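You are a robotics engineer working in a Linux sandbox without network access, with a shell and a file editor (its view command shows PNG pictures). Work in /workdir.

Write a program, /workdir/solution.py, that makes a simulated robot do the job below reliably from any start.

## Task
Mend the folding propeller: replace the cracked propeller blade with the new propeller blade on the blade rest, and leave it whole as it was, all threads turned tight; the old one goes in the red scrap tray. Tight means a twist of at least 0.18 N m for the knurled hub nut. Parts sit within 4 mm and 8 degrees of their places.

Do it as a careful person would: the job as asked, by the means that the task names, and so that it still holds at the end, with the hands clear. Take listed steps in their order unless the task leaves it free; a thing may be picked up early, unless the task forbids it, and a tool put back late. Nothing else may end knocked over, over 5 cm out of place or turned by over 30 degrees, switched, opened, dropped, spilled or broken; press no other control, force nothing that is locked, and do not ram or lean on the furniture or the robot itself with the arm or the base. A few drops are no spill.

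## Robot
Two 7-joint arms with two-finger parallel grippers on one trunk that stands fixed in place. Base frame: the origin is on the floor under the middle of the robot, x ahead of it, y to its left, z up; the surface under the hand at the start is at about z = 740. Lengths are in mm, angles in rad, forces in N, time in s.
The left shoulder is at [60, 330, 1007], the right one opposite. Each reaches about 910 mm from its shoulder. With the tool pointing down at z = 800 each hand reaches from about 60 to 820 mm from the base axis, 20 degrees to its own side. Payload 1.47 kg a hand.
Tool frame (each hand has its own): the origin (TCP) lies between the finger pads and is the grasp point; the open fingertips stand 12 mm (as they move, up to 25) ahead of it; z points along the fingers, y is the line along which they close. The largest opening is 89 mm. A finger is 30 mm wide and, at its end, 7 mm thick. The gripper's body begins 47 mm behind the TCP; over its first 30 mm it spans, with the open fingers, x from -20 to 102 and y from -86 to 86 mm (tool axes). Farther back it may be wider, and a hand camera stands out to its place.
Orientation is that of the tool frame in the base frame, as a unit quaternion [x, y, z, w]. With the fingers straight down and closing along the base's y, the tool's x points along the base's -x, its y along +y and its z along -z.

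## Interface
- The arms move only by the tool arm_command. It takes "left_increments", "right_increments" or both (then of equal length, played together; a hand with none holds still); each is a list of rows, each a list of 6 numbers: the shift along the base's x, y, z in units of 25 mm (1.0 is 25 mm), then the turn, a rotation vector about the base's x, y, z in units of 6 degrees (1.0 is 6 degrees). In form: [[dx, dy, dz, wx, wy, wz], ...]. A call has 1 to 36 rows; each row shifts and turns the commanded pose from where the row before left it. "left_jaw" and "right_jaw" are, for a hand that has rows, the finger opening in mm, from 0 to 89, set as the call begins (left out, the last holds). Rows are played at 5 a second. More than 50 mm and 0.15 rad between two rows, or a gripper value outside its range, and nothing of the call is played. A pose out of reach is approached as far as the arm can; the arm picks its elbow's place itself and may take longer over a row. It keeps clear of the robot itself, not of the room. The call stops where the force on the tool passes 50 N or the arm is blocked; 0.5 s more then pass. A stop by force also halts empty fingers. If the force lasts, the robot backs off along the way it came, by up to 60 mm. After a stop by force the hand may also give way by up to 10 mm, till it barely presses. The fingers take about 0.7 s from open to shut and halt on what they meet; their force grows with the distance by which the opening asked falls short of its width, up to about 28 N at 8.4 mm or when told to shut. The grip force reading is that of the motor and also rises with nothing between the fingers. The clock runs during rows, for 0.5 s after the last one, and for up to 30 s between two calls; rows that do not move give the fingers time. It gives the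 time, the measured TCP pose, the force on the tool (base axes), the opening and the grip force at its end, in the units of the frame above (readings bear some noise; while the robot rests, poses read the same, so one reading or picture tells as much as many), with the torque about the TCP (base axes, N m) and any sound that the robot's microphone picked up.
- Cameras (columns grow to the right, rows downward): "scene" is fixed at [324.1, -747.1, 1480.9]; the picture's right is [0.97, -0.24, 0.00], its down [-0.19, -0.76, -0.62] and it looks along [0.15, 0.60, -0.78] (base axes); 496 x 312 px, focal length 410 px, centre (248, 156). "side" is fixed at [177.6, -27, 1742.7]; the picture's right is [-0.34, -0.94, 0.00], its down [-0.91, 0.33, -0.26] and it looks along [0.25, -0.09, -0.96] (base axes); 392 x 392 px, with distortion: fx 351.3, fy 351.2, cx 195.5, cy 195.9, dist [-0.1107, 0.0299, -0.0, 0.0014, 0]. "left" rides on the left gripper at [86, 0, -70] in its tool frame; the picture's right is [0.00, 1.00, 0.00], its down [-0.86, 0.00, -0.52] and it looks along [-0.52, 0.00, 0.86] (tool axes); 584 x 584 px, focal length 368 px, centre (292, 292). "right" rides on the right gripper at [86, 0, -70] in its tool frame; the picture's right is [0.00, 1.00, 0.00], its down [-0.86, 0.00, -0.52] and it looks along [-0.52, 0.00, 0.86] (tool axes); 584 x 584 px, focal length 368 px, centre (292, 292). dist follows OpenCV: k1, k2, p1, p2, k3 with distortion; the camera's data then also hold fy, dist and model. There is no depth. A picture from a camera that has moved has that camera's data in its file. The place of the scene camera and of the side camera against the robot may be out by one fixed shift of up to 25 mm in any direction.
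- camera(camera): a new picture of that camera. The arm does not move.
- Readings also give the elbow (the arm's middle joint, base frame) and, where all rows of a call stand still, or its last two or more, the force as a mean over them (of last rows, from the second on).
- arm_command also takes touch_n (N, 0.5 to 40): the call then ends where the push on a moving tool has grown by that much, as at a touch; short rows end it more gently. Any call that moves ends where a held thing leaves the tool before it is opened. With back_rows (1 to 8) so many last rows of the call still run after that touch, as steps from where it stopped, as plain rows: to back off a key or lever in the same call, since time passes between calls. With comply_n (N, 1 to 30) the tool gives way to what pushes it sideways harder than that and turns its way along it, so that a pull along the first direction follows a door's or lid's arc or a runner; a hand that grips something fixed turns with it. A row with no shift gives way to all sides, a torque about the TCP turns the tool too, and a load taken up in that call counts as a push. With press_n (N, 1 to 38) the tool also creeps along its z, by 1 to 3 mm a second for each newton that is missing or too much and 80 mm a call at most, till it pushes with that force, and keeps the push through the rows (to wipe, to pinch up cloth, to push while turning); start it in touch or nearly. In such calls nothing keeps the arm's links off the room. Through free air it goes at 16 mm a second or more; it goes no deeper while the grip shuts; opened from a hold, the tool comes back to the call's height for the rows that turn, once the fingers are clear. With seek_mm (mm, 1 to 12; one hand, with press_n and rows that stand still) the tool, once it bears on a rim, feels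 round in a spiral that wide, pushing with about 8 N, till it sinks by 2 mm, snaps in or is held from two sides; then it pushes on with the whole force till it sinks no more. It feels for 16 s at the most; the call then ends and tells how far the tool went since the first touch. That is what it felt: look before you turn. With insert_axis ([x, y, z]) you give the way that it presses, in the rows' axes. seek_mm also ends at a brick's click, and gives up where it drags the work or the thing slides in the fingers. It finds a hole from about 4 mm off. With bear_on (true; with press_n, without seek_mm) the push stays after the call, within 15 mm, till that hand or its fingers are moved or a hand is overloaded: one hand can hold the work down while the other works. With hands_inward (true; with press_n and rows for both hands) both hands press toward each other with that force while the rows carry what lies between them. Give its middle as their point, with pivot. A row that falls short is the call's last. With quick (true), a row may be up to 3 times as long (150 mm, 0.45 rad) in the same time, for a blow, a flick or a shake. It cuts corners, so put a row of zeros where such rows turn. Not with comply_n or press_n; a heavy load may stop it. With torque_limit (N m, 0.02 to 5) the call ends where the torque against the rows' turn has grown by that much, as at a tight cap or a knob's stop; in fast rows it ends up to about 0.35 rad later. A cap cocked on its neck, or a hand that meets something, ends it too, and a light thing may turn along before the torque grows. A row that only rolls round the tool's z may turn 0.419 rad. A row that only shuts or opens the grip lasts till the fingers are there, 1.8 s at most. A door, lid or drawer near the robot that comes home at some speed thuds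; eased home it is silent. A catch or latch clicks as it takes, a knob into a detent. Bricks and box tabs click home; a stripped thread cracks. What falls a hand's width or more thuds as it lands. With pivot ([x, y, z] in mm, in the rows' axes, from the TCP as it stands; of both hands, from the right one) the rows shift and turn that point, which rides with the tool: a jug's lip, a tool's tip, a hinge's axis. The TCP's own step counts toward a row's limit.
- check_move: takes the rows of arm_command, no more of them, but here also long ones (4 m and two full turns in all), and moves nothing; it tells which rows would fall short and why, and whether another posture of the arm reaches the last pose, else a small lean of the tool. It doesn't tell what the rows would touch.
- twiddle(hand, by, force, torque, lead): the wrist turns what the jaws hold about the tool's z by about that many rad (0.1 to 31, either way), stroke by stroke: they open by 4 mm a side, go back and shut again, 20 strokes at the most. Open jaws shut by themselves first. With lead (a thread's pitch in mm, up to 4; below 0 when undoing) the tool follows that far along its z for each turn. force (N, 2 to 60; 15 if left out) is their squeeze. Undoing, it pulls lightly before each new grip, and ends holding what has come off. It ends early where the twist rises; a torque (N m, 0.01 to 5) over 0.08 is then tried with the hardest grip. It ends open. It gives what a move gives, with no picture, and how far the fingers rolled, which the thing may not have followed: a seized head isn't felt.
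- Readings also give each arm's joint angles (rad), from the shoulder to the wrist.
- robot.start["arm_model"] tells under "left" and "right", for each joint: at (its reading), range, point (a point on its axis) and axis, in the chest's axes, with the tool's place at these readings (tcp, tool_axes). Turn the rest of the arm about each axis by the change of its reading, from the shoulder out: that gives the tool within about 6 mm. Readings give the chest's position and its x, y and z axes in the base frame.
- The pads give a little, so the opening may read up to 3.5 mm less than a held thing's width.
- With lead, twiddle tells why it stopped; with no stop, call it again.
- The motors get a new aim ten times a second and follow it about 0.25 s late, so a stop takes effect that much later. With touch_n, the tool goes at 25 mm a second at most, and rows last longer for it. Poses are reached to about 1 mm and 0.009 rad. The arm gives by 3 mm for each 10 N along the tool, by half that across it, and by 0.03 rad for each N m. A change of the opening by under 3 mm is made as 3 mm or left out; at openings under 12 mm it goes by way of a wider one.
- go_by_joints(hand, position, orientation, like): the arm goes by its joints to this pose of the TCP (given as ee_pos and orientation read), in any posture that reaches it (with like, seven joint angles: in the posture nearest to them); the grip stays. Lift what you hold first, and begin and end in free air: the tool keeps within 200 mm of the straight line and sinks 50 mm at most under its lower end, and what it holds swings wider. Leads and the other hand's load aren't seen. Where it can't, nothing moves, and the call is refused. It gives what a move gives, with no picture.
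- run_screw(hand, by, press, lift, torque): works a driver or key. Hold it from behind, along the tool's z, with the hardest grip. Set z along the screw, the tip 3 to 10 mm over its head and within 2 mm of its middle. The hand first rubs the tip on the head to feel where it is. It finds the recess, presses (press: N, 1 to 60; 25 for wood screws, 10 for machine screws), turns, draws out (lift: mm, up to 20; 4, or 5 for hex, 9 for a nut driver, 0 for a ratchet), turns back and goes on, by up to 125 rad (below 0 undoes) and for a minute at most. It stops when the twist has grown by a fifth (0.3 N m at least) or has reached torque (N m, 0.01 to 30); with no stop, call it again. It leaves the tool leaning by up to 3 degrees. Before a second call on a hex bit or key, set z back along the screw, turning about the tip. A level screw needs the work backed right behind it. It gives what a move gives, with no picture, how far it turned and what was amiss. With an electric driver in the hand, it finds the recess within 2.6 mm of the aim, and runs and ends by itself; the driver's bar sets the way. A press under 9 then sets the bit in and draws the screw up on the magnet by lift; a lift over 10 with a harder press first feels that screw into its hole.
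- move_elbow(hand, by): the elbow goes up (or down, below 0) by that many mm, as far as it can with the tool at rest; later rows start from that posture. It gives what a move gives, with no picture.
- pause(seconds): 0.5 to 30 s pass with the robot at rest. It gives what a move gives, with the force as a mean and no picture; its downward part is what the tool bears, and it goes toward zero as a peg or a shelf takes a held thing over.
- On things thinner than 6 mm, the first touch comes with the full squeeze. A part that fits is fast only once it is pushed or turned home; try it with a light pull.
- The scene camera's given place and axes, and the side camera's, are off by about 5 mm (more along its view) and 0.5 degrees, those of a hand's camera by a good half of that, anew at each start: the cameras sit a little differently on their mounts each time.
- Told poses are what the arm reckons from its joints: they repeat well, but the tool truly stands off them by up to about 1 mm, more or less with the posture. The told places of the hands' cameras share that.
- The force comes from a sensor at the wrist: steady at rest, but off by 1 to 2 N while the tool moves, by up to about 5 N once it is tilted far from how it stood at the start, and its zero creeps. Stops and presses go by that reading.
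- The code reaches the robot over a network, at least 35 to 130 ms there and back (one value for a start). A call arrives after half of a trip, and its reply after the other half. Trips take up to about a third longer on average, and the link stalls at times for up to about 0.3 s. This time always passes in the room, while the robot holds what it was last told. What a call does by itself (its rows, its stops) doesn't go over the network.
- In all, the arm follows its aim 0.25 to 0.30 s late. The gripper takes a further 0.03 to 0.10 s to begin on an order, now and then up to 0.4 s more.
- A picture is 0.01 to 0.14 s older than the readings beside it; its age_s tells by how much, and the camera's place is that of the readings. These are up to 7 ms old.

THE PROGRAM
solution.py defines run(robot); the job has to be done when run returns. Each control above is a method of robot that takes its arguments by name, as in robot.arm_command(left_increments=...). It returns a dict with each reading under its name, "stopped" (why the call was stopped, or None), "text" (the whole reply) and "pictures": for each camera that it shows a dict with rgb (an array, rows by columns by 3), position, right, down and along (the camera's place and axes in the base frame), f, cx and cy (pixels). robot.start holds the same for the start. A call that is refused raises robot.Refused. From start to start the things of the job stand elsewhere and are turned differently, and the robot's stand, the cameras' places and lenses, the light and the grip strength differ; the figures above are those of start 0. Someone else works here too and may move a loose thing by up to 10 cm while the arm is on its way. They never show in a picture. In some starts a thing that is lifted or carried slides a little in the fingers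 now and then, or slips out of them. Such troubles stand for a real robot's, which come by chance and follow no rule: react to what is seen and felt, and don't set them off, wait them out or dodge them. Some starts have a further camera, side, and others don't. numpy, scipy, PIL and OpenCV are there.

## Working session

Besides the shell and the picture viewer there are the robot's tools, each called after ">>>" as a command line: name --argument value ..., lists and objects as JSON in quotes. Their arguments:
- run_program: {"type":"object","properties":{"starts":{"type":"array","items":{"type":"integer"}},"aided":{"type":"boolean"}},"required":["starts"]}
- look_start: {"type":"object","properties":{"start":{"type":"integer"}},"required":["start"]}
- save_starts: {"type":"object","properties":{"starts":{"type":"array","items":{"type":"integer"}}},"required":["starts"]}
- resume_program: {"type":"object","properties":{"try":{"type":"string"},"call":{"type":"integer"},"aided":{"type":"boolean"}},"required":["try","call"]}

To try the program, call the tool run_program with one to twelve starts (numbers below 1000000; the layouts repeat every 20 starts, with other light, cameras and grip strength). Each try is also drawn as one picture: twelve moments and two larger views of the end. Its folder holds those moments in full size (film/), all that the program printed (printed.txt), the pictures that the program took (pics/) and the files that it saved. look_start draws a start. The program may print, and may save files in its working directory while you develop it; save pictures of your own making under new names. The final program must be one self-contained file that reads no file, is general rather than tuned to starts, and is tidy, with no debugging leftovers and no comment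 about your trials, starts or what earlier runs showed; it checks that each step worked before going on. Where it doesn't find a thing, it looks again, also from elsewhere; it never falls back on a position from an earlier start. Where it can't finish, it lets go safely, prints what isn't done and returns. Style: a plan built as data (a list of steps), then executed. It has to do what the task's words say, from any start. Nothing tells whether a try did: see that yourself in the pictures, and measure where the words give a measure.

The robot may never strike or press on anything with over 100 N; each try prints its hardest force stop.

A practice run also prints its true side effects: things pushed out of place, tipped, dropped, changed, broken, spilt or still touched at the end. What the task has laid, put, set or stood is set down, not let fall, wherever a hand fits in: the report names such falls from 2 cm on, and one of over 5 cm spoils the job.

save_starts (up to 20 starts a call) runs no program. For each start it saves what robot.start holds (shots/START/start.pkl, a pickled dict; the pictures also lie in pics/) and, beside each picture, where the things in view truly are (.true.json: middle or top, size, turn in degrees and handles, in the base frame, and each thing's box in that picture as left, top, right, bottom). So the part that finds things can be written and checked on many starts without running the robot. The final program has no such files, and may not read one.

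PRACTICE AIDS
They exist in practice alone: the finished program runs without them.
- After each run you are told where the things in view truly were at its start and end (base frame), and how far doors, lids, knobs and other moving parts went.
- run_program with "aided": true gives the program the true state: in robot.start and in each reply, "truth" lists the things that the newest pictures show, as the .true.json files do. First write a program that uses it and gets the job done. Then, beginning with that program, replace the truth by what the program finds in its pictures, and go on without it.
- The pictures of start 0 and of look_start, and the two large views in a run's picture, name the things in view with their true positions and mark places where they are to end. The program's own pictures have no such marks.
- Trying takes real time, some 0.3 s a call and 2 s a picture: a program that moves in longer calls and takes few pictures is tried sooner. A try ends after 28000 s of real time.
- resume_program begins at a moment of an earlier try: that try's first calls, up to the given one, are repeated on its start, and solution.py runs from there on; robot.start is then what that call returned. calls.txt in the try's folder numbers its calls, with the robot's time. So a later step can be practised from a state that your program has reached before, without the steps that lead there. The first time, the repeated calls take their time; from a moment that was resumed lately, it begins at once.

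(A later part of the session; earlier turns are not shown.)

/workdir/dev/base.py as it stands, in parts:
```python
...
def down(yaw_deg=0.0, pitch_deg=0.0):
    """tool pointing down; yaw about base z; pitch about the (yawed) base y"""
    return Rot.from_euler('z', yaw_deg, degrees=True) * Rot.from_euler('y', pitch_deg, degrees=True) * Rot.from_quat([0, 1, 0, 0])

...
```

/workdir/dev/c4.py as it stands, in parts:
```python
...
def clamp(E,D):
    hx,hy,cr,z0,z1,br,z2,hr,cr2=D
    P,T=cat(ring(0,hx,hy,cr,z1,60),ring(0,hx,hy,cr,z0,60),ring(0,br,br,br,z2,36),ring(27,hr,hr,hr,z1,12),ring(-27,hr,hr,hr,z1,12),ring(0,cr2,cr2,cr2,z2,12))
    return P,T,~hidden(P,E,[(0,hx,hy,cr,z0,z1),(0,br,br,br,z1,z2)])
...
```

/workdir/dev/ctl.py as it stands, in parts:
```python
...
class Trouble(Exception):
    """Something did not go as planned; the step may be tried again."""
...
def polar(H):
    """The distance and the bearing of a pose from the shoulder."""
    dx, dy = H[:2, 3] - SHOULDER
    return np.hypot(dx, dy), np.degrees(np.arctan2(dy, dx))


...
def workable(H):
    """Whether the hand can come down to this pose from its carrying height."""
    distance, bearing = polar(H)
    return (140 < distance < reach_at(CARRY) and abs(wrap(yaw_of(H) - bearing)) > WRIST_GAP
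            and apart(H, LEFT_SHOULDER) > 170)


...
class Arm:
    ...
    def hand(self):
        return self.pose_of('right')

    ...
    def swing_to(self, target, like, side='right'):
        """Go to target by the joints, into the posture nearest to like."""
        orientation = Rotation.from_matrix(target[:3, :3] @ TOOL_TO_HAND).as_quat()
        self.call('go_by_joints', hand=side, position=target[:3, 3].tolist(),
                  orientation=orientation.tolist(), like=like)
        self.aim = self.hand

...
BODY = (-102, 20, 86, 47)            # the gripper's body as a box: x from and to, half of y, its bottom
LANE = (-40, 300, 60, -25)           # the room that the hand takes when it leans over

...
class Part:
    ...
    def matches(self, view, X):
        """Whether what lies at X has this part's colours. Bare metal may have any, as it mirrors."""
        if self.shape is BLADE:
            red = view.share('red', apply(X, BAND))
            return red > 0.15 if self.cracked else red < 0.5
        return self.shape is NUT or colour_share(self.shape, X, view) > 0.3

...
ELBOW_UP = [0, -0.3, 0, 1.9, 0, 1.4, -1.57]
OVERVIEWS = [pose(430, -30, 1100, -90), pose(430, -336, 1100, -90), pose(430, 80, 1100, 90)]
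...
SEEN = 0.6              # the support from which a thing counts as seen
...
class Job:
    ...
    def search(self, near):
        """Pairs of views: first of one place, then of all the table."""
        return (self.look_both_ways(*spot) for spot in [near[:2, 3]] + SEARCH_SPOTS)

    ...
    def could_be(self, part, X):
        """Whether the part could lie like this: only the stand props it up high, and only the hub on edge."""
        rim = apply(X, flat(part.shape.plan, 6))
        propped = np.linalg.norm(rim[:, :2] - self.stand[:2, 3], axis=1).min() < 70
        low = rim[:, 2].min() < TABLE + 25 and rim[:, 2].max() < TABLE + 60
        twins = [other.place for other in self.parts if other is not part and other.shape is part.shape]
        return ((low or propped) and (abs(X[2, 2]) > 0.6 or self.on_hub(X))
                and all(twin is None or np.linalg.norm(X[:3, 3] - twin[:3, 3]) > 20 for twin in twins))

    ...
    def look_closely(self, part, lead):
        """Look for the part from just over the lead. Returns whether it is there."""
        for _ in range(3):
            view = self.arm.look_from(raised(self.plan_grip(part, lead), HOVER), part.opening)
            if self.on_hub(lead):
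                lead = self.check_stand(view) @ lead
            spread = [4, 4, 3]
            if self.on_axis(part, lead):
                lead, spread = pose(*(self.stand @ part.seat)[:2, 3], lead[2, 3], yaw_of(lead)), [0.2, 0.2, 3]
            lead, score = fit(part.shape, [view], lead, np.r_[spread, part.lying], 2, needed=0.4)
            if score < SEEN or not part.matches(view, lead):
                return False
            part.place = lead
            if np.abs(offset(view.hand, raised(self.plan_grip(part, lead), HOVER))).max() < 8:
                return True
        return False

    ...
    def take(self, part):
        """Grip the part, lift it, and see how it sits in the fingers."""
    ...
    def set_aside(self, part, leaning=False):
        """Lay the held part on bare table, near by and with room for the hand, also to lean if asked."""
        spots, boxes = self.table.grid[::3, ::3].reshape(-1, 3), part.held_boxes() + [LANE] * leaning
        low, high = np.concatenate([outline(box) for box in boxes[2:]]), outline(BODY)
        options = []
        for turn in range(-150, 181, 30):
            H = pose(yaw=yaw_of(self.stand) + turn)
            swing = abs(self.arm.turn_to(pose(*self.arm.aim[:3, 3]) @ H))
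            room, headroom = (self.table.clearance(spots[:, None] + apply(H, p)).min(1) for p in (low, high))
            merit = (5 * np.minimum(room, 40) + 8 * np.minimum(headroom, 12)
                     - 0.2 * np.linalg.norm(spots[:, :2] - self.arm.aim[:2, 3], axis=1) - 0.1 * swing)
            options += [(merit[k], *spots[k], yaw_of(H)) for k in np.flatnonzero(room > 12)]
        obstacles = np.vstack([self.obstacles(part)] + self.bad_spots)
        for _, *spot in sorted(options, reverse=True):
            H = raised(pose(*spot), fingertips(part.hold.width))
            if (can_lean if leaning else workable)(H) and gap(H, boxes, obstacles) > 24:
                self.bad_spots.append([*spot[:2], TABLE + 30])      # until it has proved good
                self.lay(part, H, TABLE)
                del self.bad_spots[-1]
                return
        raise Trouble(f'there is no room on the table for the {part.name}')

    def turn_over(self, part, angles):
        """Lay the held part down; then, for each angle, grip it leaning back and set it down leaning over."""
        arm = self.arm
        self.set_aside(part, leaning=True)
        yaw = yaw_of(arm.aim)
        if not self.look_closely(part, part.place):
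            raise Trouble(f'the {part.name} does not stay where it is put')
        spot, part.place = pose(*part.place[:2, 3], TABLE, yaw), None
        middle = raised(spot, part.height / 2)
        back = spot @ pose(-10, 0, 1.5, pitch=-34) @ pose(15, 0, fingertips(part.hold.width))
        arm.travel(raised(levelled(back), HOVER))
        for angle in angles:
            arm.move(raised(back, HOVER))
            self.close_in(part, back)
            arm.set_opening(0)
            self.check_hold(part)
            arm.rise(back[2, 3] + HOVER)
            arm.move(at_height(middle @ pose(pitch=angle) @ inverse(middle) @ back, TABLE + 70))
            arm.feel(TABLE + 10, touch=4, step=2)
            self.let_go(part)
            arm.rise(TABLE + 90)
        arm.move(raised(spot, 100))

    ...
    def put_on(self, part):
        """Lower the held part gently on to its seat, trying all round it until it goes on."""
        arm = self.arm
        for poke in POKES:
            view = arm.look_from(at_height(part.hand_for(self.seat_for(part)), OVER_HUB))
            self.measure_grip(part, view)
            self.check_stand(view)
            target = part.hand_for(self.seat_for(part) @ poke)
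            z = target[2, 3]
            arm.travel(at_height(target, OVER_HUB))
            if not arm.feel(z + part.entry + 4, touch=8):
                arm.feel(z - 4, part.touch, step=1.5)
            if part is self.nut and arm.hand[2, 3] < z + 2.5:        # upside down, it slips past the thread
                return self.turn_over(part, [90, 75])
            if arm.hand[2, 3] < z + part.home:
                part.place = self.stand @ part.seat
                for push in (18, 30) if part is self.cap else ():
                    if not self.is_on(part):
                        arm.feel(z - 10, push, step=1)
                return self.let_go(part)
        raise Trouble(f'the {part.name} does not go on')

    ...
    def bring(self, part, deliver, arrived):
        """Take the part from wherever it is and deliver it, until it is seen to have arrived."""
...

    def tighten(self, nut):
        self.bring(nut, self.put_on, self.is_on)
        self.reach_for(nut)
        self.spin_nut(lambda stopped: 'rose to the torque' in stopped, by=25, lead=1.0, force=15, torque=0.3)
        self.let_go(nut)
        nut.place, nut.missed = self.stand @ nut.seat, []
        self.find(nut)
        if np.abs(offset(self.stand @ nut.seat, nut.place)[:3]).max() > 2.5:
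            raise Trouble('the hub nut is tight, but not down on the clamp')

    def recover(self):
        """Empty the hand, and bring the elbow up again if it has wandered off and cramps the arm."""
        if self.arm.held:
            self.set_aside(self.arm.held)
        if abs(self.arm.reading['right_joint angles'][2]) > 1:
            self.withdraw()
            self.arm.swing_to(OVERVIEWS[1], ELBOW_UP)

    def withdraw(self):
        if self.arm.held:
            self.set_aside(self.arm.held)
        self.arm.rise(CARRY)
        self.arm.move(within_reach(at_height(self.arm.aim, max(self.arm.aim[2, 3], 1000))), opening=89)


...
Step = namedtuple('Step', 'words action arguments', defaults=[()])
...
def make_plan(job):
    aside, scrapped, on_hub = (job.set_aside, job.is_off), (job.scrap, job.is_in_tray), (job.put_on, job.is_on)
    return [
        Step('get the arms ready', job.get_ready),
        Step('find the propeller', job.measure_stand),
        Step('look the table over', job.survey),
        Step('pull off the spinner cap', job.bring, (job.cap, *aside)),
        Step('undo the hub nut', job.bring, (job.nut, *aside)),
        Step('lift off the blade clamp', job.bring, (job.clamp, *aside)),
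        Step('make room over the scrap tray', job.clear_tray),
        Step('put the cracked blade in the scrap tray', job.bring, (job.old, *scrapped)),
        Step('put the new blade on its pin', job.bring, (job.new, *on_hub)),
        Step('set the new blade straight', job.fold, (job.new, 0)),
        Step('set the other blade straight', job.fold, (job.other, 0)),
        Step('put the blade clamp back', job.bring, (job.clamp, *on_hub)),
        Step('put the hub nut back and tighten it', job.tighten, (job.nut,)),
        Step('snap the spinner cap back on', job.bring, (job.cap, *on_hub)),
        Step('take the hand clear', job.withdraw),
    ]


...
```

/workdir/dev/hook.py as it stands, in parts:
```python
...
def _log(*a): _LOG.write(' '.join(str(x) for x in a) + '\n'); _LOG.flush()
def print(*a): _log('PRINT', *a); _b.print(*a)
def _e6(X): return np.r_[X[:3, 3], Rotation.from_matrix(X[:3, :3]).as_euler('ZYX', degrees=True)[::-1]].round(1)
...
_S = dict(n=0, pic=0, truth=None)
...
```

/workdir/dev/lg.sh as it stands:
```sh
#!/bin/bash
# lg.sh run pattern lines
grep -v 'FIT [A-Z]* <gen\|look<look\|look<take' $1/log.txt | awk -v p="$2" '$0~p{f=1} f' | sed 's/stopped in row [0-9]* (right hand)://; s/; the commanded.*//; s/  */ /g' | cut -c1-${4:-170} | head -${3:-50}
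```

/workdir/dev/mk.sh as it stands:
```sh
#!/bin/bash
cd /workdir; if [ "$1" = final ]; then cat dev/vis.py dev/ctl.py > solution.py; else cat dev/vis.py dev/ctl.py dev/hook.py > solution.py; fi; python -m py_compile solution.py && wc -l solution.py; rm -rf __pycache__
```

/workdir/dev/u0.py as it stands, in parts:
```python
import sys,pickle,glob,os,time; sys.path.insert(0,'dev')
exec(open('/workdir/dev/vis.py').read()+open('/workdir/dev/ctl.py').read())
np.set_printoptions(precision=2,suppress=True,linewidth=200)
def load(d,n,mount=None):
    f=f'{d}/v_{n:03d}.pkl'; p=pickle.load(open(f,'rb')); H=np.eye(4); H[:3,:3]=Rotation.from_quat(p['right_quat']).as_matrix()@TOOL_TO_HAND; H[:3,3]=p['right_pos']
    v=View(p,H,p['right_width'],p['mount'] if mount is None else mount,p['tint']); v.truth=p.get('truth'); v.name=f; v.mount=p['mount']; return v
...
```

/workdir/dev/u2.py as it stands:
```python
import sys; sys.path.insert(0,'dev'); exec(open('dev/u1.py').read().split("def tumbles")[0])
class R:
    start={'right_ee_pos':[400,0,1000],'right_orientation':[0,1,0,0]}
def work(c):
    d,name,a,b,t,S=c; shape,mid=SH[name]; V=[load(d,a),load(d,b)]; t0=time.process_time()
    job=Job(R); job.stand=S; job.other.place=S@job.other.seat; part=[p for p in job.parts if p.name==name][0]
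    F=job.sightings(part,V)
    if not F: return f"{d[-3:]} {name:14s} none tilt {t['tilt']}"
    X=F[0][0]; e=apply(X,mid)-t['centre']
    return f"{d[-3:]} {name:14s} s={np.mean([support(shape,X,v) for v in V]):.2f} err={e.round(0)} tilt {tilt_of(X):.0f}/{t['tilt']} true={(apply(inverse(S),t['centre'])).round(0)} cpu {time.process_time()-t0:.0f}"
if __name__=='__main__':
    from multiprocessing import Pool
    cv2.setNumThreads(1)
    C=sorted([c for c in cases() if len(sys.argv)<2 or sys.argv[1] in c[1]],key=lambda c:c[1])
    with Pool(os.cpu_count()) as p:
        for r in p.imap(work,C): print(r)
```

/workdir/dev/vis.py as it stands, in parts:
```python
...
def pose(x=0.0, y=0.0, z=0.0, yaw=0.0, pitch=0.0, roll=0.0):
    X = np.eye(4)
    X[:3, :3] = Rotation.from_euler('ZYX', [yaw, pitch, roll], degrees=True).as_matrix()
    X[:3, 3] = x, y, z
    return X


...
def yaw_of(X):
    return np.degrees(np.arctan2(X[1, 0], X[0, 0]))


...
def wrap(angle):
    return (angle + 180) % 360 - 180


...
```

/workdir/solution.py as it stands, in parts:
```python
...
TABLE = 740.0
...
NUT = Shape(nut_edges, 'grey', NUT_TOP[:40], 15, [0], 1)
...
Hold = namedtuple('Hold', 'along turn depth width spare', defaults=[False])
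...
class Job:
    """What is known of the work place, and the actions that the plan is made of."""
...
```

```bash
cd /workdir && python - <<'E'
s=open('dev/ctl.py').read()
def rep(a,b):
    global s
    assert s.count(a)==1,a
    s=s.replace(a,b)
rep('''    distance, bearing = polar(H)
    return workable(H) and distance > 380 and 40 < abs(wrap(yaw_of(H) - bearing)) < 110 and polar(H @ pose(240))[0] < 670
''','''    (distance, bearing), wrist = polar(H), H @ pose(240)
    return (workable(H) and 300 < distance < 650 and 30 < abs(wrap(yaw_of(H) - bearing)) < 115
            and wrist[0, 3] > 200 and polar(wrist)[0] < 670)
''')
rep("LANE = (-40, 300, 60, -25) ","LANE = (-40, 270, 45, -25) ")
rep("for turn in range(-150, 181, 30):\n            H = pose","for turn in range(-180, 180, 15 if leaning else 30):\n            H = pose")
open('dev/ctl.py','w').write(s)
E
python /tmp/t.py | head -1
```

```text
t78 [424.0, -576.0, 53.0, 439, 87]; t79 [664.0, -408.0, 81.0, 609, 88]; t80 [436.0, -612.0, 53.0, 470, 90]; t81 [484.0, -492.0, -115.0, 454, -94]; t82 [484.0, -264.0, -106.0, 429, -114]; t83 [556.0, -48.0, 107.0, 571, 78]; t84 [532.0, 48.0, 124.0, 605, 86]; t85 [436.0, -528.0, -134.0, 425, -107]; t86 [424.0, -708.0, 62.0, 525, 108]; t87 [580.0, -300.0, -103.0, 521, -107]; t88 [484.0, -72.0, 92.0, 496, 60]; t97 [412.0, -228.0, -60.0, 366, -76]; 120 [436.0, -600.0, 53.0, 463, 88]; 121 [484.0, -492.0, -115.0, 454, -94]; t89 [376.0, -480.0, -61.0, 350, -36]; t90 [352.0, -480.0, -60.0, 328, -33]; t91 [460.0, -312.0, -98.0, 400, -100]; t92 [328.0, -708.0, 54.0, 463, 108]; t93 [448.0, -396.0, -92.0, 394, -82]; t94 [664.0, -156.0, -86.0, 629, -103]; t95 [448.0, -468.0, -114.0, 412, -94]; t96 [472.0, -216.0, -86.0, 427, -101]; t98 [256.0, -12.0, 8.0, 374, -51]; t99 none; 
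```

```bash
cd /workdir && cat > dev/tumblehook.py <<'E'

# ---- development: tumble the parts on purpose, to exercise the recovery
_T = set(); _sa = Job.set_aside; _init = Job.__init__
def _i(self, robot):
    _init(self, robot); self._holds = self.clamp.holds; self.clamp.holds = [Hold(0, 90, 20, 76), Hold(0, -90, 20, 76)]
Job.__init__ = _i
def _s(self, part, leaning=False):
    angles = {self.cap: [110], self.nut: [90, 75], self.clamp: [95, 80]}.get(part)
    if leaning or not angles or part in _T: return _sa(self, part, leaning)
    _T.add(part); _log('TUMBLE', part.name)
    try: self.turn_over(part, angles)
    finally:
        if part is self.clamp: part.holds = self._holds
    _log('TUMBLED', part.name)
Job.set_aside = _s
_find = Job.find
def _f(self, part):
    form = _find(self, part)
    T = [(t.get('centre'), t.get('tilt')) for t in _S['truth'] or [] if part.name.split()[-1] in t['name']]
    _log('FOUND', part.name, part.forms.index(form), _e6(form.place), T); return form
Job.find = _f
E
dev/mk.sh && cat dev/tumblehook.py >> solution.py; python - <<'E'
import pickle,glob
p=pickle.load(open(sorted(glob.glob('/workdir/runs/019_start108/v_*.pkl'))[5],'rb')); print(p['truth'][:2])
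E
```

```text
1402 solution.py
[{'name': 'motor stand', 'centre': [431.0, -351.0, 795.0], 'size': [160.0, 110.0, 110.0], 'yaw': -44.0, 'tilt': 0, 'foot_top_z': [740.0, 850.0]}, {'name': 'propeller blade', 'centre': [288.0, -494.0, 753.0], 'size': [181.0, 31.0, 12.0], 'yaw': -90.0, 'tilt': 3, 'foot_top_z': [744.0, 761.0]}]
```

>>> run_program --starts '[0,5,8]' --aided true

```text
start 0: the program ran to its end; ended at 4097 s after 540 calls; force stops 0; side effects: none; picture: runs/030_start0/film.png
truly, at the start (base frame, mm): motor stand middle [456.0, -118.0, 795.0], turned -82.0 degrees; propeller blade middle [375.0, -393.0, 753.0], turned -88.0 degrees; propeller blade middle [441.0, -12.0, 804.0], turned 98.0 degrees; blade clamp middle [456.0, -118.0, 817.0], turned -82.0 degrees; spinner cap middle [456.0, -118.0, 842.0], turned -82.0 degrees; cracked propeller blade middle [470.0, -224.0, 804.0], turned -82.0 degrees; red scrap tray top [395.0, 152.0, 744.0], turned -78.0 degrees; red scrap tray middle [395.0, 152.0, 755.0], turned -78.0 degrees; blade rest middle [375.0, -398.0, 751.0], turned -88.0 degrees
truly, at the end (base frame, mm): motor stand middle [455.0, -118.0, 795.0], turned -82.0 degrees; propeller blade middle [465.0, -224.0, 804.0], turned -86.0 degrees; propeller blade middle [447.0, -12.0, 804.0], turned 94.0 degrees; blade clamp middle [455.0, -118.0, 817.0], turned -83.0 degrees; knurled hub nut middle [455.0, -119.0, 832.0], turned 36.0 degrees; spinner cap middle [450.0, -596.0, 763.0], turned 70.0 degrees; cracked propeller blade middle [388.0, 149.0, 748.0], turned -82.0 degrees; red scrap tray top [395.0, 152.0, 744.0], turned -78.0 degrees; red scrap tray middle [395.0, 152.0, 755.0], turned -78.0 degrees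; leaflet middle [780.0, -247.0, 873.0], turned -90.0 degrees; blade rest middle [375.0, -398.0, 751.0], turned -88.0 degrees
While trying to lift off the blade clamp: there is no room on the table for the blade clamp.
While trying to put the hub nut back and tighten it: the hub nut turns without getting anywhere.
While trying to put the hub nut back and tighten it: the hub nut turns without getting anywhere.
While trying to put the hub nut back and tighten it: the hub nut turns without getting anywhere.
While trying to put the hub nut back and tighten it: the hub nut turns without getting anywhere.
While trying to put the hub nut back and tighten it: the hub nut turns without getting anywhere.
While trying to put the hub nut back and tighten it: the hub nut turns without getting anywhere.
While trying to put the hub nut back and tighten it: the hub nut turns without getting anywhere.
While trying to put the hub nut back and tighten it: the hub nut turns without getting anywhere.
Not done: put the hub nut back and tighten it; snap the spinner cap back on.

start 5: the program ran to its end; ended at 1418 s after 483 calls; force stops 0; side effects: none; picture: runs/030_start5/film.png
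truly, at the start (base frame, mm): motor stand middle [506.0, -180.0, 795.0], turned -89.0 degrees; propeller blade middle [276.0, -357.0, 753.0], turned -106.0 degrees; propeller blade middle [504.0, -74.0, 804.0], turned 91.0 degrees; blade clamp middle [506.0, -180.0, 817.0], turned -89.0 degrees; spinner cap middle [506.0, -180.0, 842.0], turned -89.0 degrees; cracked propeller blade middle [507.0, -287.0, 804.0], turned -89.0 degrees; red scrap tray top [273.0, 174.0, 744.0], turned -97.0 degrees; red scrap tray middle [273.0, 174.0, 755.0], turned -97.0 degrees; blade rest middle [274.0, -362.0, 751.0], turned -106.0 degrees; leaflet middle [739.0, -90.0, 873.0], turned -88.0 degrees; orange t-shirt middle [704.0, -558.0, 786.0], its own corners (two of the hem, then the upper outer ends) [[802.0, -601.0, 742.0], [770.0, -583.0, 741.0], [801.0, -519.0, 770.0], [800.0, -533.0, 744.0]], the middle of its top edge [645.0, -537.0, 819.0], 12% lying open; chequered cloth middle [738.0, 269.0, 768.0], its own corners [[625.0, 327.0, 747.0], [640.0, 249.0, 743.0], [801.0, 146.0, 749.0], [891.0, 263.0, 756.0]], 20% lying open
truly, at the end (base frame, mm): motor stand middle [505.0, -181.0, 795.0], turned -89.0 degrees; propeller blade middle [507.0, -287.0, 804.0], turned -89.0 degrees; propeller blade middle [505.0, -74.0, 804.0], turned 90.0 degrees; blade clamp middle [506.0, -181.0, 817.0], turned -89.0 degrees; spinner cap middle [505.0, -181.0, 842.0], turned 169.0 degrees; cracked propeller blade middle [273.0, 173.0, 748.0], turned -97.0 degrees; red scrap tray top [273.0, 174.0, 744.0], turned -97.0 degrees; leaflet middle [739.0, -90.0, 873.0], turned -88.0 degrees; blade rest middle [273.0, -361.0, 751.0], turned -106.0 degrees
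The propeller is mended, and the cracked blade is in the scrap tray.

start 8: the program ran to its end; ended at 1945 s after 467 calls; force stops 0; side effects: none; picture: runs/030_start8/film.png
truly, at the start (base frame, mm): motor stand middle [432.0, -351.0, 795.0], turned -44.0 degrees; propeller blade middle [288.0, -494.0, 753.0], turned -90.0 degrees; propeller blade middle [355.0, -277.0, 804.0], turned 136.0 degrees; blade clamp middle [432.0, -351.0, 817.0], turned -44.0 degrees; spinner cap middle [432.0, -351.0, 842.0], turned -44.0 degrees; cracked propeller blade middle [509.0, -424.0, 804.0], turned -44.0 degrees; red scrap tray top [297.0, 36.0, 744.0], turned -84.0 degrees; red scrap tray middle [297.0, 36.0, 755.0], turned -84.0 degrees; blade rest middle [288.0, -500.0, 751.0], turned -90.0 degrees; chequered cloth middle [738.0, 119.0, 768.0], its own corners [[625.0, 177.0, 747.0], [640.0, 99.0, 743.0], [801.0, -4.0, 749.0], [891.0, 113.0, 756.0]], 20% lying open; leaflet middle [746.0, -313.0, 873.0], turned -96.0 degrees
truly, at the end (base frame, mm): motor stand middle [431.0, -351.0, 795.0], turned -44.0 degrees; propeller blade middle [508.0, -425.0, 804.0], turned -45.0 degrees; propeller blade middle [354.0, -277.0, 804.0], turned 136.0 degrees; blade clamp middle [431.0, -350.0, 817.0], turned -44.0 degrees; knurled hub nut middle [431.0, -351.0, 831.0], turned -140.0 degrees; spinner cap middle [481.0, -93.0, 763.0], turned 64.0 degrees; cracked propeller blade middle [300.0, 35.0, 748.0], turned -84.0 degrees; red scrap tray top [298.0, 37.0, 744.0], turned -84.0 degrees; blade rest middle [288.0, -500.0, 751.0], turned -90.0 degrees; leaflet middle [746.0, -313.0, 873.0], turned -96.0 degrees
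While trying to lift off the blade clamp: the blade clamp slipped out of the fingers.
While trying to put the hub nut back and tighten it: the hand fell short.
While trying to put the hub nut back and tighten it: the hub nut slipped out of the fingers.
While trying to put the hub nut back and tighten it: the hand fell short.
While trying to put the hub nut back and tighten it: the hand fell short.
While trying to put the hub nut back and tighten it: the hand fell short.
While trying to put the hub nut back and tighten it: the fingers met something over the hub nut.
While trying to put the hub nut back and tighten it: the hub nut turns without getting anywhere.
While trying to put the hub nut back and tighten it: the hub nut turns without getting anywhere.
Not done: put the hub nut back and tighten it; snap the spinner cap back on.
```

```bash
cd /workdir && for s in 0 5 8; do echo == $s; grep 'TUMBLE\|FOUND\|PRINT' runs/030_start$s/log.txt | grep -v 'FOUND \(new\|other\|crack\)' | uniq | head -24 | sed 's/  */ /g; s/While trying to//' | cut -c1-130; done
```

```text
== 0
FOUND spinner cap 0 [ 455.5 -118.3 819. 0.1 -1.4 -82.4] [([456.0, -118.0, 842.0], 0)]
TUMBLE spinner cap
TUMBLED spinner cap
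FOUND spinner cap 1 [ 458.5 -572.2 742. 2.2 -28.7 70.4] [([456.0, -584.0, 763.0], 164)]
FOUND spinner cap 1 [ 437.7 -660.8 740.6 0.3 -3.5 -20.2] [([437.0, -659.0, 762.0], 139)]
FOUND spinner cap 0 [ 450.9 -604.2 739.5 -19.9 -0.6 -0.6] [([451.0, -596.0, 763.0], 0)]
FOUND spinner cap 0 [ 449.6 -595.9 738.5 -0.2 1.4 67.6] [([450.0, -596.0, 763.0], 0)]
FOUND hub nut 0 [ 455.2 -118.1 824.3 -0.1 0.3 -82.4] [([456.0, -118.0, 831.0], 0)]
TUMBLE hub nut
TUMBLED hub nut
FOUND hub nut 0 [ 601.6 -211.3 739.5 -3. -0.1 179.9] []
FOUND blade clamp 0 [ 455.3 -118.4 810.1 -0.1 0.2 -82.3] []
TUMBLE blade clamp
PRINT  lift off the blade clamp: there is no room on the table for the blade clamp.
FOUND blade clamp 0 [ 602.8 11.9 739.3 0.2 -0.5 -172. ] [([604.0, 12.0, 747.0], 0)]
FOUND blade clamp 0 [ 602.3 11.9 738.8 0.1 -0.7 -171.9] [([604.0, 12.0, 747.0], 0)]
FOUND blade clamp 0 [ 455.6 -117.6 810.3 -0.2 0.1 -81.9] []
FOUND hub nut 0 [ 601.8 -211.6 740.1 -1.1 0.1 179.9] []
FOUND hub nut 0 [ 455. -118.2 824.7 0.3 0.4 -82.4] [([455.0, -118.0, 831.0], 180)]
PRINT  put the hub nut back and tighten it: the hub nut turns without getting anywhere.
FOUND hub nut 0 [ 455.5 -118. 824.3 -0.3 1. 0. ] [([456.0, -118.0, 832.0], 180)]
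PRINT  put the hub nut back and tighten it: the hub nut turns without getting anywhere.
FOUND hub nut 0 [ 455.2 -118.2 824.5 0.1 -0.1 0.1] [([455.0, -118.0, 831.0], 180)]
PRINT  put the hub nut back and tighten it: the hub nut turns without getting anywhere.
== 5
FOUND spinner cap 0 [ 505.9 -179.4 819.5 -0.1 -2.2 -89.3] [([506.0, -180.0, 842.0], 0)]
TUMBLE spinner cap
TUMBLED spinner cap
FOUND spinner cap 1 [ 400.4 -556. 743.3 -4. -27.9 -147.7] [([410.0, -552.0, 763.0], 164)]
FOUND spinner cap 1 [ 493.7 -475.2 738.9 0.2 -3.3 47.6] [([492.0, -477.0, 762.0], 139)]
FOUND spinner cap 0 [ 417.4 -546.2 738.1 0.7 1.9 -180. ] [([418.0, -546.0, 763.0], 0)]
FOUND hub nut 0 [ 505.8 -179.5 824.2 -0. 0.1 -89.3] [([506.0, -180.0, 831.0], 0)]
TUMBLE hub nut
TUMBLED hub nut
FOUND hub nut 0 [ 272.5 -689.6 742.5 9. 5.3 -1. ] []
FOUND hub nut 0 [ 307. -683.3 739.8 0.3 0.7 0.9] [([307.0, -684.0, 747.0], 180)]
FOUND blade clamp 0 [ 505.7 -179.6 809.8 0.4 -0.1 -89.3] [([506.0, -180.0, 817.0], 0)]
TUMBLE blade clamp
TUMBLED blade clamp
FOUND blade clamp 1 [ 354.5 -137.3 739.8 -0.4 -0.1 -9.1] [([354.0, -138.0, 747.0], 180)]
FOUND blade clamp 0 [ 358.2 -129.3 739.4 -0.2 -0.2 -17.8] [([358.0, -130.0, 747.0], 0)]
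FOUND blade clamp 0 [ 357.8 -129.5 739.3 0. -0.2 -17.8] [([358.0, -130.0, 747.0], 0)]
FOUND blade clamp 0 [ 506. -179.2 810.7 -0.1 0.4 -89.3] [([506.0, -180.0, 817.0], 0)]
FOUND hub nut 0 [ 307. -683.1 739.7 0.5 0.9 0.9] [([307.0, -684.0, 747.0], 180)]
FOUND hub nut 0 [ 287.6 -633.8 739.4 5.9 3.3 -0.7] [([289.0, -636.0, 747.0], 0)]
FOUND hub nut 0 [ 505.6 -179.4 830.2 0.3 0.3 -89.3] [([506.0, -180.0, 837.0], 0)]
FOUND hub nut 0 [ 505.6 -179.6 824.7 0.8 0.4 -89.3] [([505.0, -181.0, 831.0], 0)]
FOUND spinner cap 0 [ 417.3 -546. 738. 0.5 1.9 -180. ] [([418.0, -546.0, 763.0], 0)]
FOUND spinner cap 0 [ 505.4 -179.6 819.4 0.3 -2. -89.3] [([505.0, -181.0, 842.0], 0)]
== 8
FOUND spinner cap 0 [ 431.3 -351.8 818.9 0.2 -1.4 -43.7] [([432.0, -351.0, 842.0], 0)]
TUMBLE spinner cap
TUMBLED spinner cap
FOUND spinner cap 1 [487.1 -95.7 743.1 -5.4 -30.5 31.3] [([477.0, -99.0, 763.0], 164)]
FOUND spinner cap 1 [483.5 -89.5 742.1 -3.6 -28.8 60.4] [([476.0, -99.0, 763.0], 164)]
FOUND spinner cap 1 [ 482.8 -123. 738.1 1.3 -3.7 95.4] [([484.0, -126.0, 762.0], 140)]
FOUND spinner cap 0 [ 480.4 -93.6 738.2 0.8 2.7 -179.9] [([481.0, -93.0, 763.0], 0)]
FOUND hub nut 0 [ 431.4 -351.6 824.2 -0.3 0.3 -43.7] [([432.0, -351.0, 831.0], 0)]
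TUMBLE hub nut
TUMBLED hub nut
FOUND hub nut 0 [ 552.3 6.2 737.1 -7.3 1.2 -179.9] [([553.0, 3.0, 747.0], 180)]
FOUND blade clamp 0 [ 431.4 -351.5 810.1 0.2 -0.3 -43.9] [([431.0, -351.0, 817.0], 0)]
TUMBLE blade clamp
PRINT  lift off the blade clamp: the blade clamp slipped out of the fingers.
FOUND blade clamp 0 [ 302.8 -708.5 738. 0.1 0.8 -56. ] [([304.0, -709.0, 747.0], 0)]
FOUND blade clamp 0 [ 302.8 -708.5 738.5 0.3 0.7 -56.1] [([304.0, -709.0, 747.0], 0)]
FOUND blade clamp 0 [ 431.4 -351.6 811. 0.1 0.6 -43.7] [([432.0, -351.0, 817.0], 0)]
FOUND hub nut 0 [ 552.8 4.7 737.7 -4.7 0.8 -179.8] [([553.0, 3.0, 747.0], 180)]
PRINT  put the hub nut back and tighten it: the hand fell short.
PRINT  put the hub nut back and tighten it: the hub nut slipped out of the fingers.
PRINT  put the hub nut back and tighten it: the hand fell short.
FOUND hub nut 0 [303.8 113.2 718.2 -3.6 3.5 -0.4] [([520.0, 54.0, 747.0], 180)]
PRINT  put the hub nut back and tighten it: the fingers met something over the hub nut.
FOUND hub nut 0 [520.3 53.3 739.9 0.2 1.1 -0. ] [([520.0, 54.0, 747.0], 180)]
```

```bash
cd /workdir && dev/lg.sh runs/030_start0 '== put the hub nut' 40 165 | grep -v 'PIC\|BASE' | sed -n '10,24p'; echo; dev/lg.sh runs/030_start8 '== put the hub nut' 400 165 | grep -v 'PIC\|BASE\|fitted' | grep -B7 -m3 PRINT
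```

```text
308 feel<take<bring<tighten t=903 [ 602.3 -212. 796.4 -0.3 -0.1 179.8] F=[-0.4, -0.1, 0.1] w=24.7 j3=0.3 j7=22 
309 move<rise<take<bring t=905 [ 601.9 -212. 913.9 -0.3 -0.1 179.8] F=[-0.3, 0.0, 0.0] w=24.7 j3=0.4 j7=18 
 FIT NUT measure_grip pic56 s=0.94 col=0.59 X=[ 602.2 -211.8 887.1 -0.3 0.2 179.8] d=[-0.5 -0.1 -0.2 0. 0.4 -0. ]
 GRIP hub nut [ -0.3 -0.1 -26.8 0. 0.4 0. ]
311 move<travel<look_from<put_on t=907 [ 430.2 -211.5 914.5 0.2 0. 179.9] F=[-0.4, -0.2, 0.0] w=24.7 j3=0.4 j7=13 
312 move<travel<look_from<put_on t=911 [ 429.7 -118.2 914.7 0.1 -0.1 -82.5] F=[-0.7, -0.3, 0.1] w=24.7 j3=0.4 j7=-69 
313 move<travel<look_from<put_on t=912 [ 456. -118.6 914.3 0.1 -0.1 -82.5] F=[-0.6, 0.0, 0.2] w=24.7 j3=0.4 j7=-69 
314 feel<travel<look_from<put_on t=914 [ 456. -118.2 892.6 -0. -0.2 -82.1] F=[-0.5, 0.1, -0.2] w=24.7 j3=0.4 j7=-69 
 FIT NUT measure_grip pic57 s=0.94 col=1.00 X=[ 454.7 -117. 866.2 0.3 0.9 -82.1] d=[-1.1 -1. 0.4 0.3 0.7 0. ]
 GRIP hub nut [ -1.4 -1.1 -26.4 0.3 1. 0. ]
316 move<travel<put_on<bring t=915 [ 456.8 -118.6 892.5 -0.3 -1. -82.1] F=[-0.6, -0.1, 0.1] w=24.7 j3=0.4 j7=-68 
317 feel<put_on<bring<tighten t=916 [ 457.1 -118.5 879.9 -0.3 -1. -82.1] F=[-0.5, 0.0, 0.2] w=24.7 j3=0.4 j7=-67 
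318 feel<put_on<bring<tighten t=920 [ 457. -118.5 858.4 -0.3 -1. -82.1] F=[-1.0, 0.0, 0.5] w=24.7 j3=0.4 j7=-67 the force on the tool changed by as much as was asked
319 set_opening<let_go<put_on<bring t=922 [ 457. -118.5 858.4 -0.3 -1. -82.1] F=[-0.8, 0.1, 0.4] w=41.6 j3=0.4 j7=-67 
320 move<rise<travel<look_from t=924 [ 456.5 -118.7 906. -0.3 -1. -82.1] F=[-0.6, -0.2, 0.2] w=41.6 j3=0.4 j7=-69 

357 move<travel<turn_over<put_on t=1012 [562.3 -13.1 914.5 0.2 -0. 121.2] F=[-0.2, -0.1, -0.6] w=42.4 j3=-2.0 j7=116 
358 feel<travel<turn_over<put_on t=1017 [562.8 -12.4 824.8 0.2 -0. 121.2] F=[-0.2, -0.2, -0.6] w=42.4 j3=-2.1 j7=119 
359 move<turn_over<put_on<bring t=1019 [563.6 -12.5 825.4 -0.3 -34.1 121.6] F=[-0.8, -0.1, -0.9] w=42.4 j3=-1.9 j7=101 
360 feel<close_in<turn_over<put_on t=1022 [563.1 -12.8 770.1 -0.3 -34. 121.6] F=[-0.8, -0.2, -0.8] w=42.4 j3=-2.0 j7=99 
361 set_opening<turn_over<put_on<bring t=1023 [563.1 -12.7 770. -0.3 -34. 121.6] F=[-0.8, -0.2, -0.7] w=23.9 j3=-2.0 j7=99 
362 move<rise<turn_over<put_on t=1025 [563.5 -12.9 825.7 -0.3 -34. 121.6] F=[-0.7, 0.1, -1.0] w=23.9 j3=-1.9 j7=100 
363 move<turn_over<put_on<bring t=1027 [551.9 6.8 815.6 -0.1 25. 121.3] F=[-0.1, 0.0, -0.7] w=23.9 j3=-1.6 j7=138 right hand out of reach, approached as far as the a
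PRINT While trying to put the hub nut back and tighten it: the hand fell short.
364 move<rise<travel<lay t=1028 [552.9 5.2 847.7 -0.1 24.9 121. ] F=[0.4, -0.2, -0.7] w=0.0 j3=-1.5 j7=136 the held thing left the tool
PRINT While trying to put the hub nut back and tighten it: the hub nut slipped out of the fingers.
365 move<rise<withdraw<recover t=1029 [553.9 3.4 875.2 -0.5 24.9 120.3] F=[0.2, -0.1, -0.7] w=0.0 j3=-1.5 j7=136 right hand out of reach, approached as far as the ar
PRINT While trying to put the hub nut back and tighten it: the hand fell short.
```

```bash
cd /workdir && python - <<'E'
s=open('dev/ctl.py').read()
def rep(a,b):
    global s
    assert s.count(a)==1,a
    s=s.replace(a,b)
rep('''            if part is self.nut and arm.hand[2, 3] < z + 2.5:        # upside down, it slips past the thread
                return self.turn_over(part, [90, 75])
''','')
rep('''    def tighten(self, nut):
''','''    def start_thread(self, nut):
        """Put the nut on the end of its thread. If it slips past that, it is upside down."""
        for _ in range(3):
            self.bring(nut, self.put_on, self.is_on)
            if nut.place[2, 3] > TABLE + nut.seat[2, 3] + 3:
                return
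            self.take(nut)
            self.turn_over(nut, [90, 75])
        raise Trouble('the hub nut does not catch on its thread')

    def tighten(self, nut):
''')
rep('''        Step('put the hub nut back and tighten it', job.tighten, (job.nut,)),
''','''        Step('put the hub nut back', job.start_thread, (job.nut,)),
        Step('tighten the hub nut', job.tighten, (job.nut,)),
''')
rep('''        if abs(self.arm.reading['right_joint angles'][2]) > 1:
            self.withdraw()
            self.arm.swing_to(OVERVIEWS[1], ELBOW_UP)
''','''        if abs(self.arm.reading['right_joint angles'][2]) > 0.7:
            self.withdraw()
            self.arm.swing_to(OVERVIEWS[1], ELBOW_UP)
''')
rep('''        yaw = yaw_of(arm.aim)
        if not self.look_closely''','''        yaw = yaw_of(arm.aim)
        self.recover()
        if not self.look_closely''')
rep('''        low = rim[:, 2].min() < TABLE + 25 and rim[:, 2].max() < TABLE + 60
''','''        bottom, top = rim[:, 2].min() - TABLE, rim[:, 2].max() - TABLE
''')
rep('''        return ((low or propped) and (abs''','''        return (bottom > -12 and (propped or bottom < 25 and top < 60) and (abs''')
rep("if score < SEEN or not part.matches(view, lead):","if score < SEEN or not (part.matches(view, lead) and self.could_be(part, lead)):")
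open('dev/ctl.py','w').write(s)
E
cat > /tmp/t.py <<'E'
import glob,re
def nums(l,key): return [float(x) for x in re.search(key+r'\s*=?\[([^\]]*)\]',l).group(1).split()]
R=[]
for d in glob.glob('runs/02[068]_*'):
    arm=False
    for l in open(d+'/log.txt'):
        if 'feel<put_on<bring<tighten' in l and 'as much' in l: arm=True
        if arm and 'FIT NUT look_closely' in l: R.append(round(nums(l,'X')[2]-824,1)); arm=False
print(sorted(R))
E
python /tmp/t.py; python dev/u2.py 2>&1 | grep -c none; dev/mk.sh && cat dev/tumblehook.py >> solution.py
```

```text
[4.1, 5.6, 6.0, 6.0, 6.0, 6.1, 6.1, 6.2, 6.2, 6.2, 6.2, 6.3, 6.3, 6.3, 6.3, 6.3, 6.4, 6.5, 6.5, 6.5, 6.5, 6.5, 6.5, 6.6, 6.6, 6.6, 6.6, 6.6, 6.7, 6.7, 6.9, 7.2]
2
1412 solution.py
```

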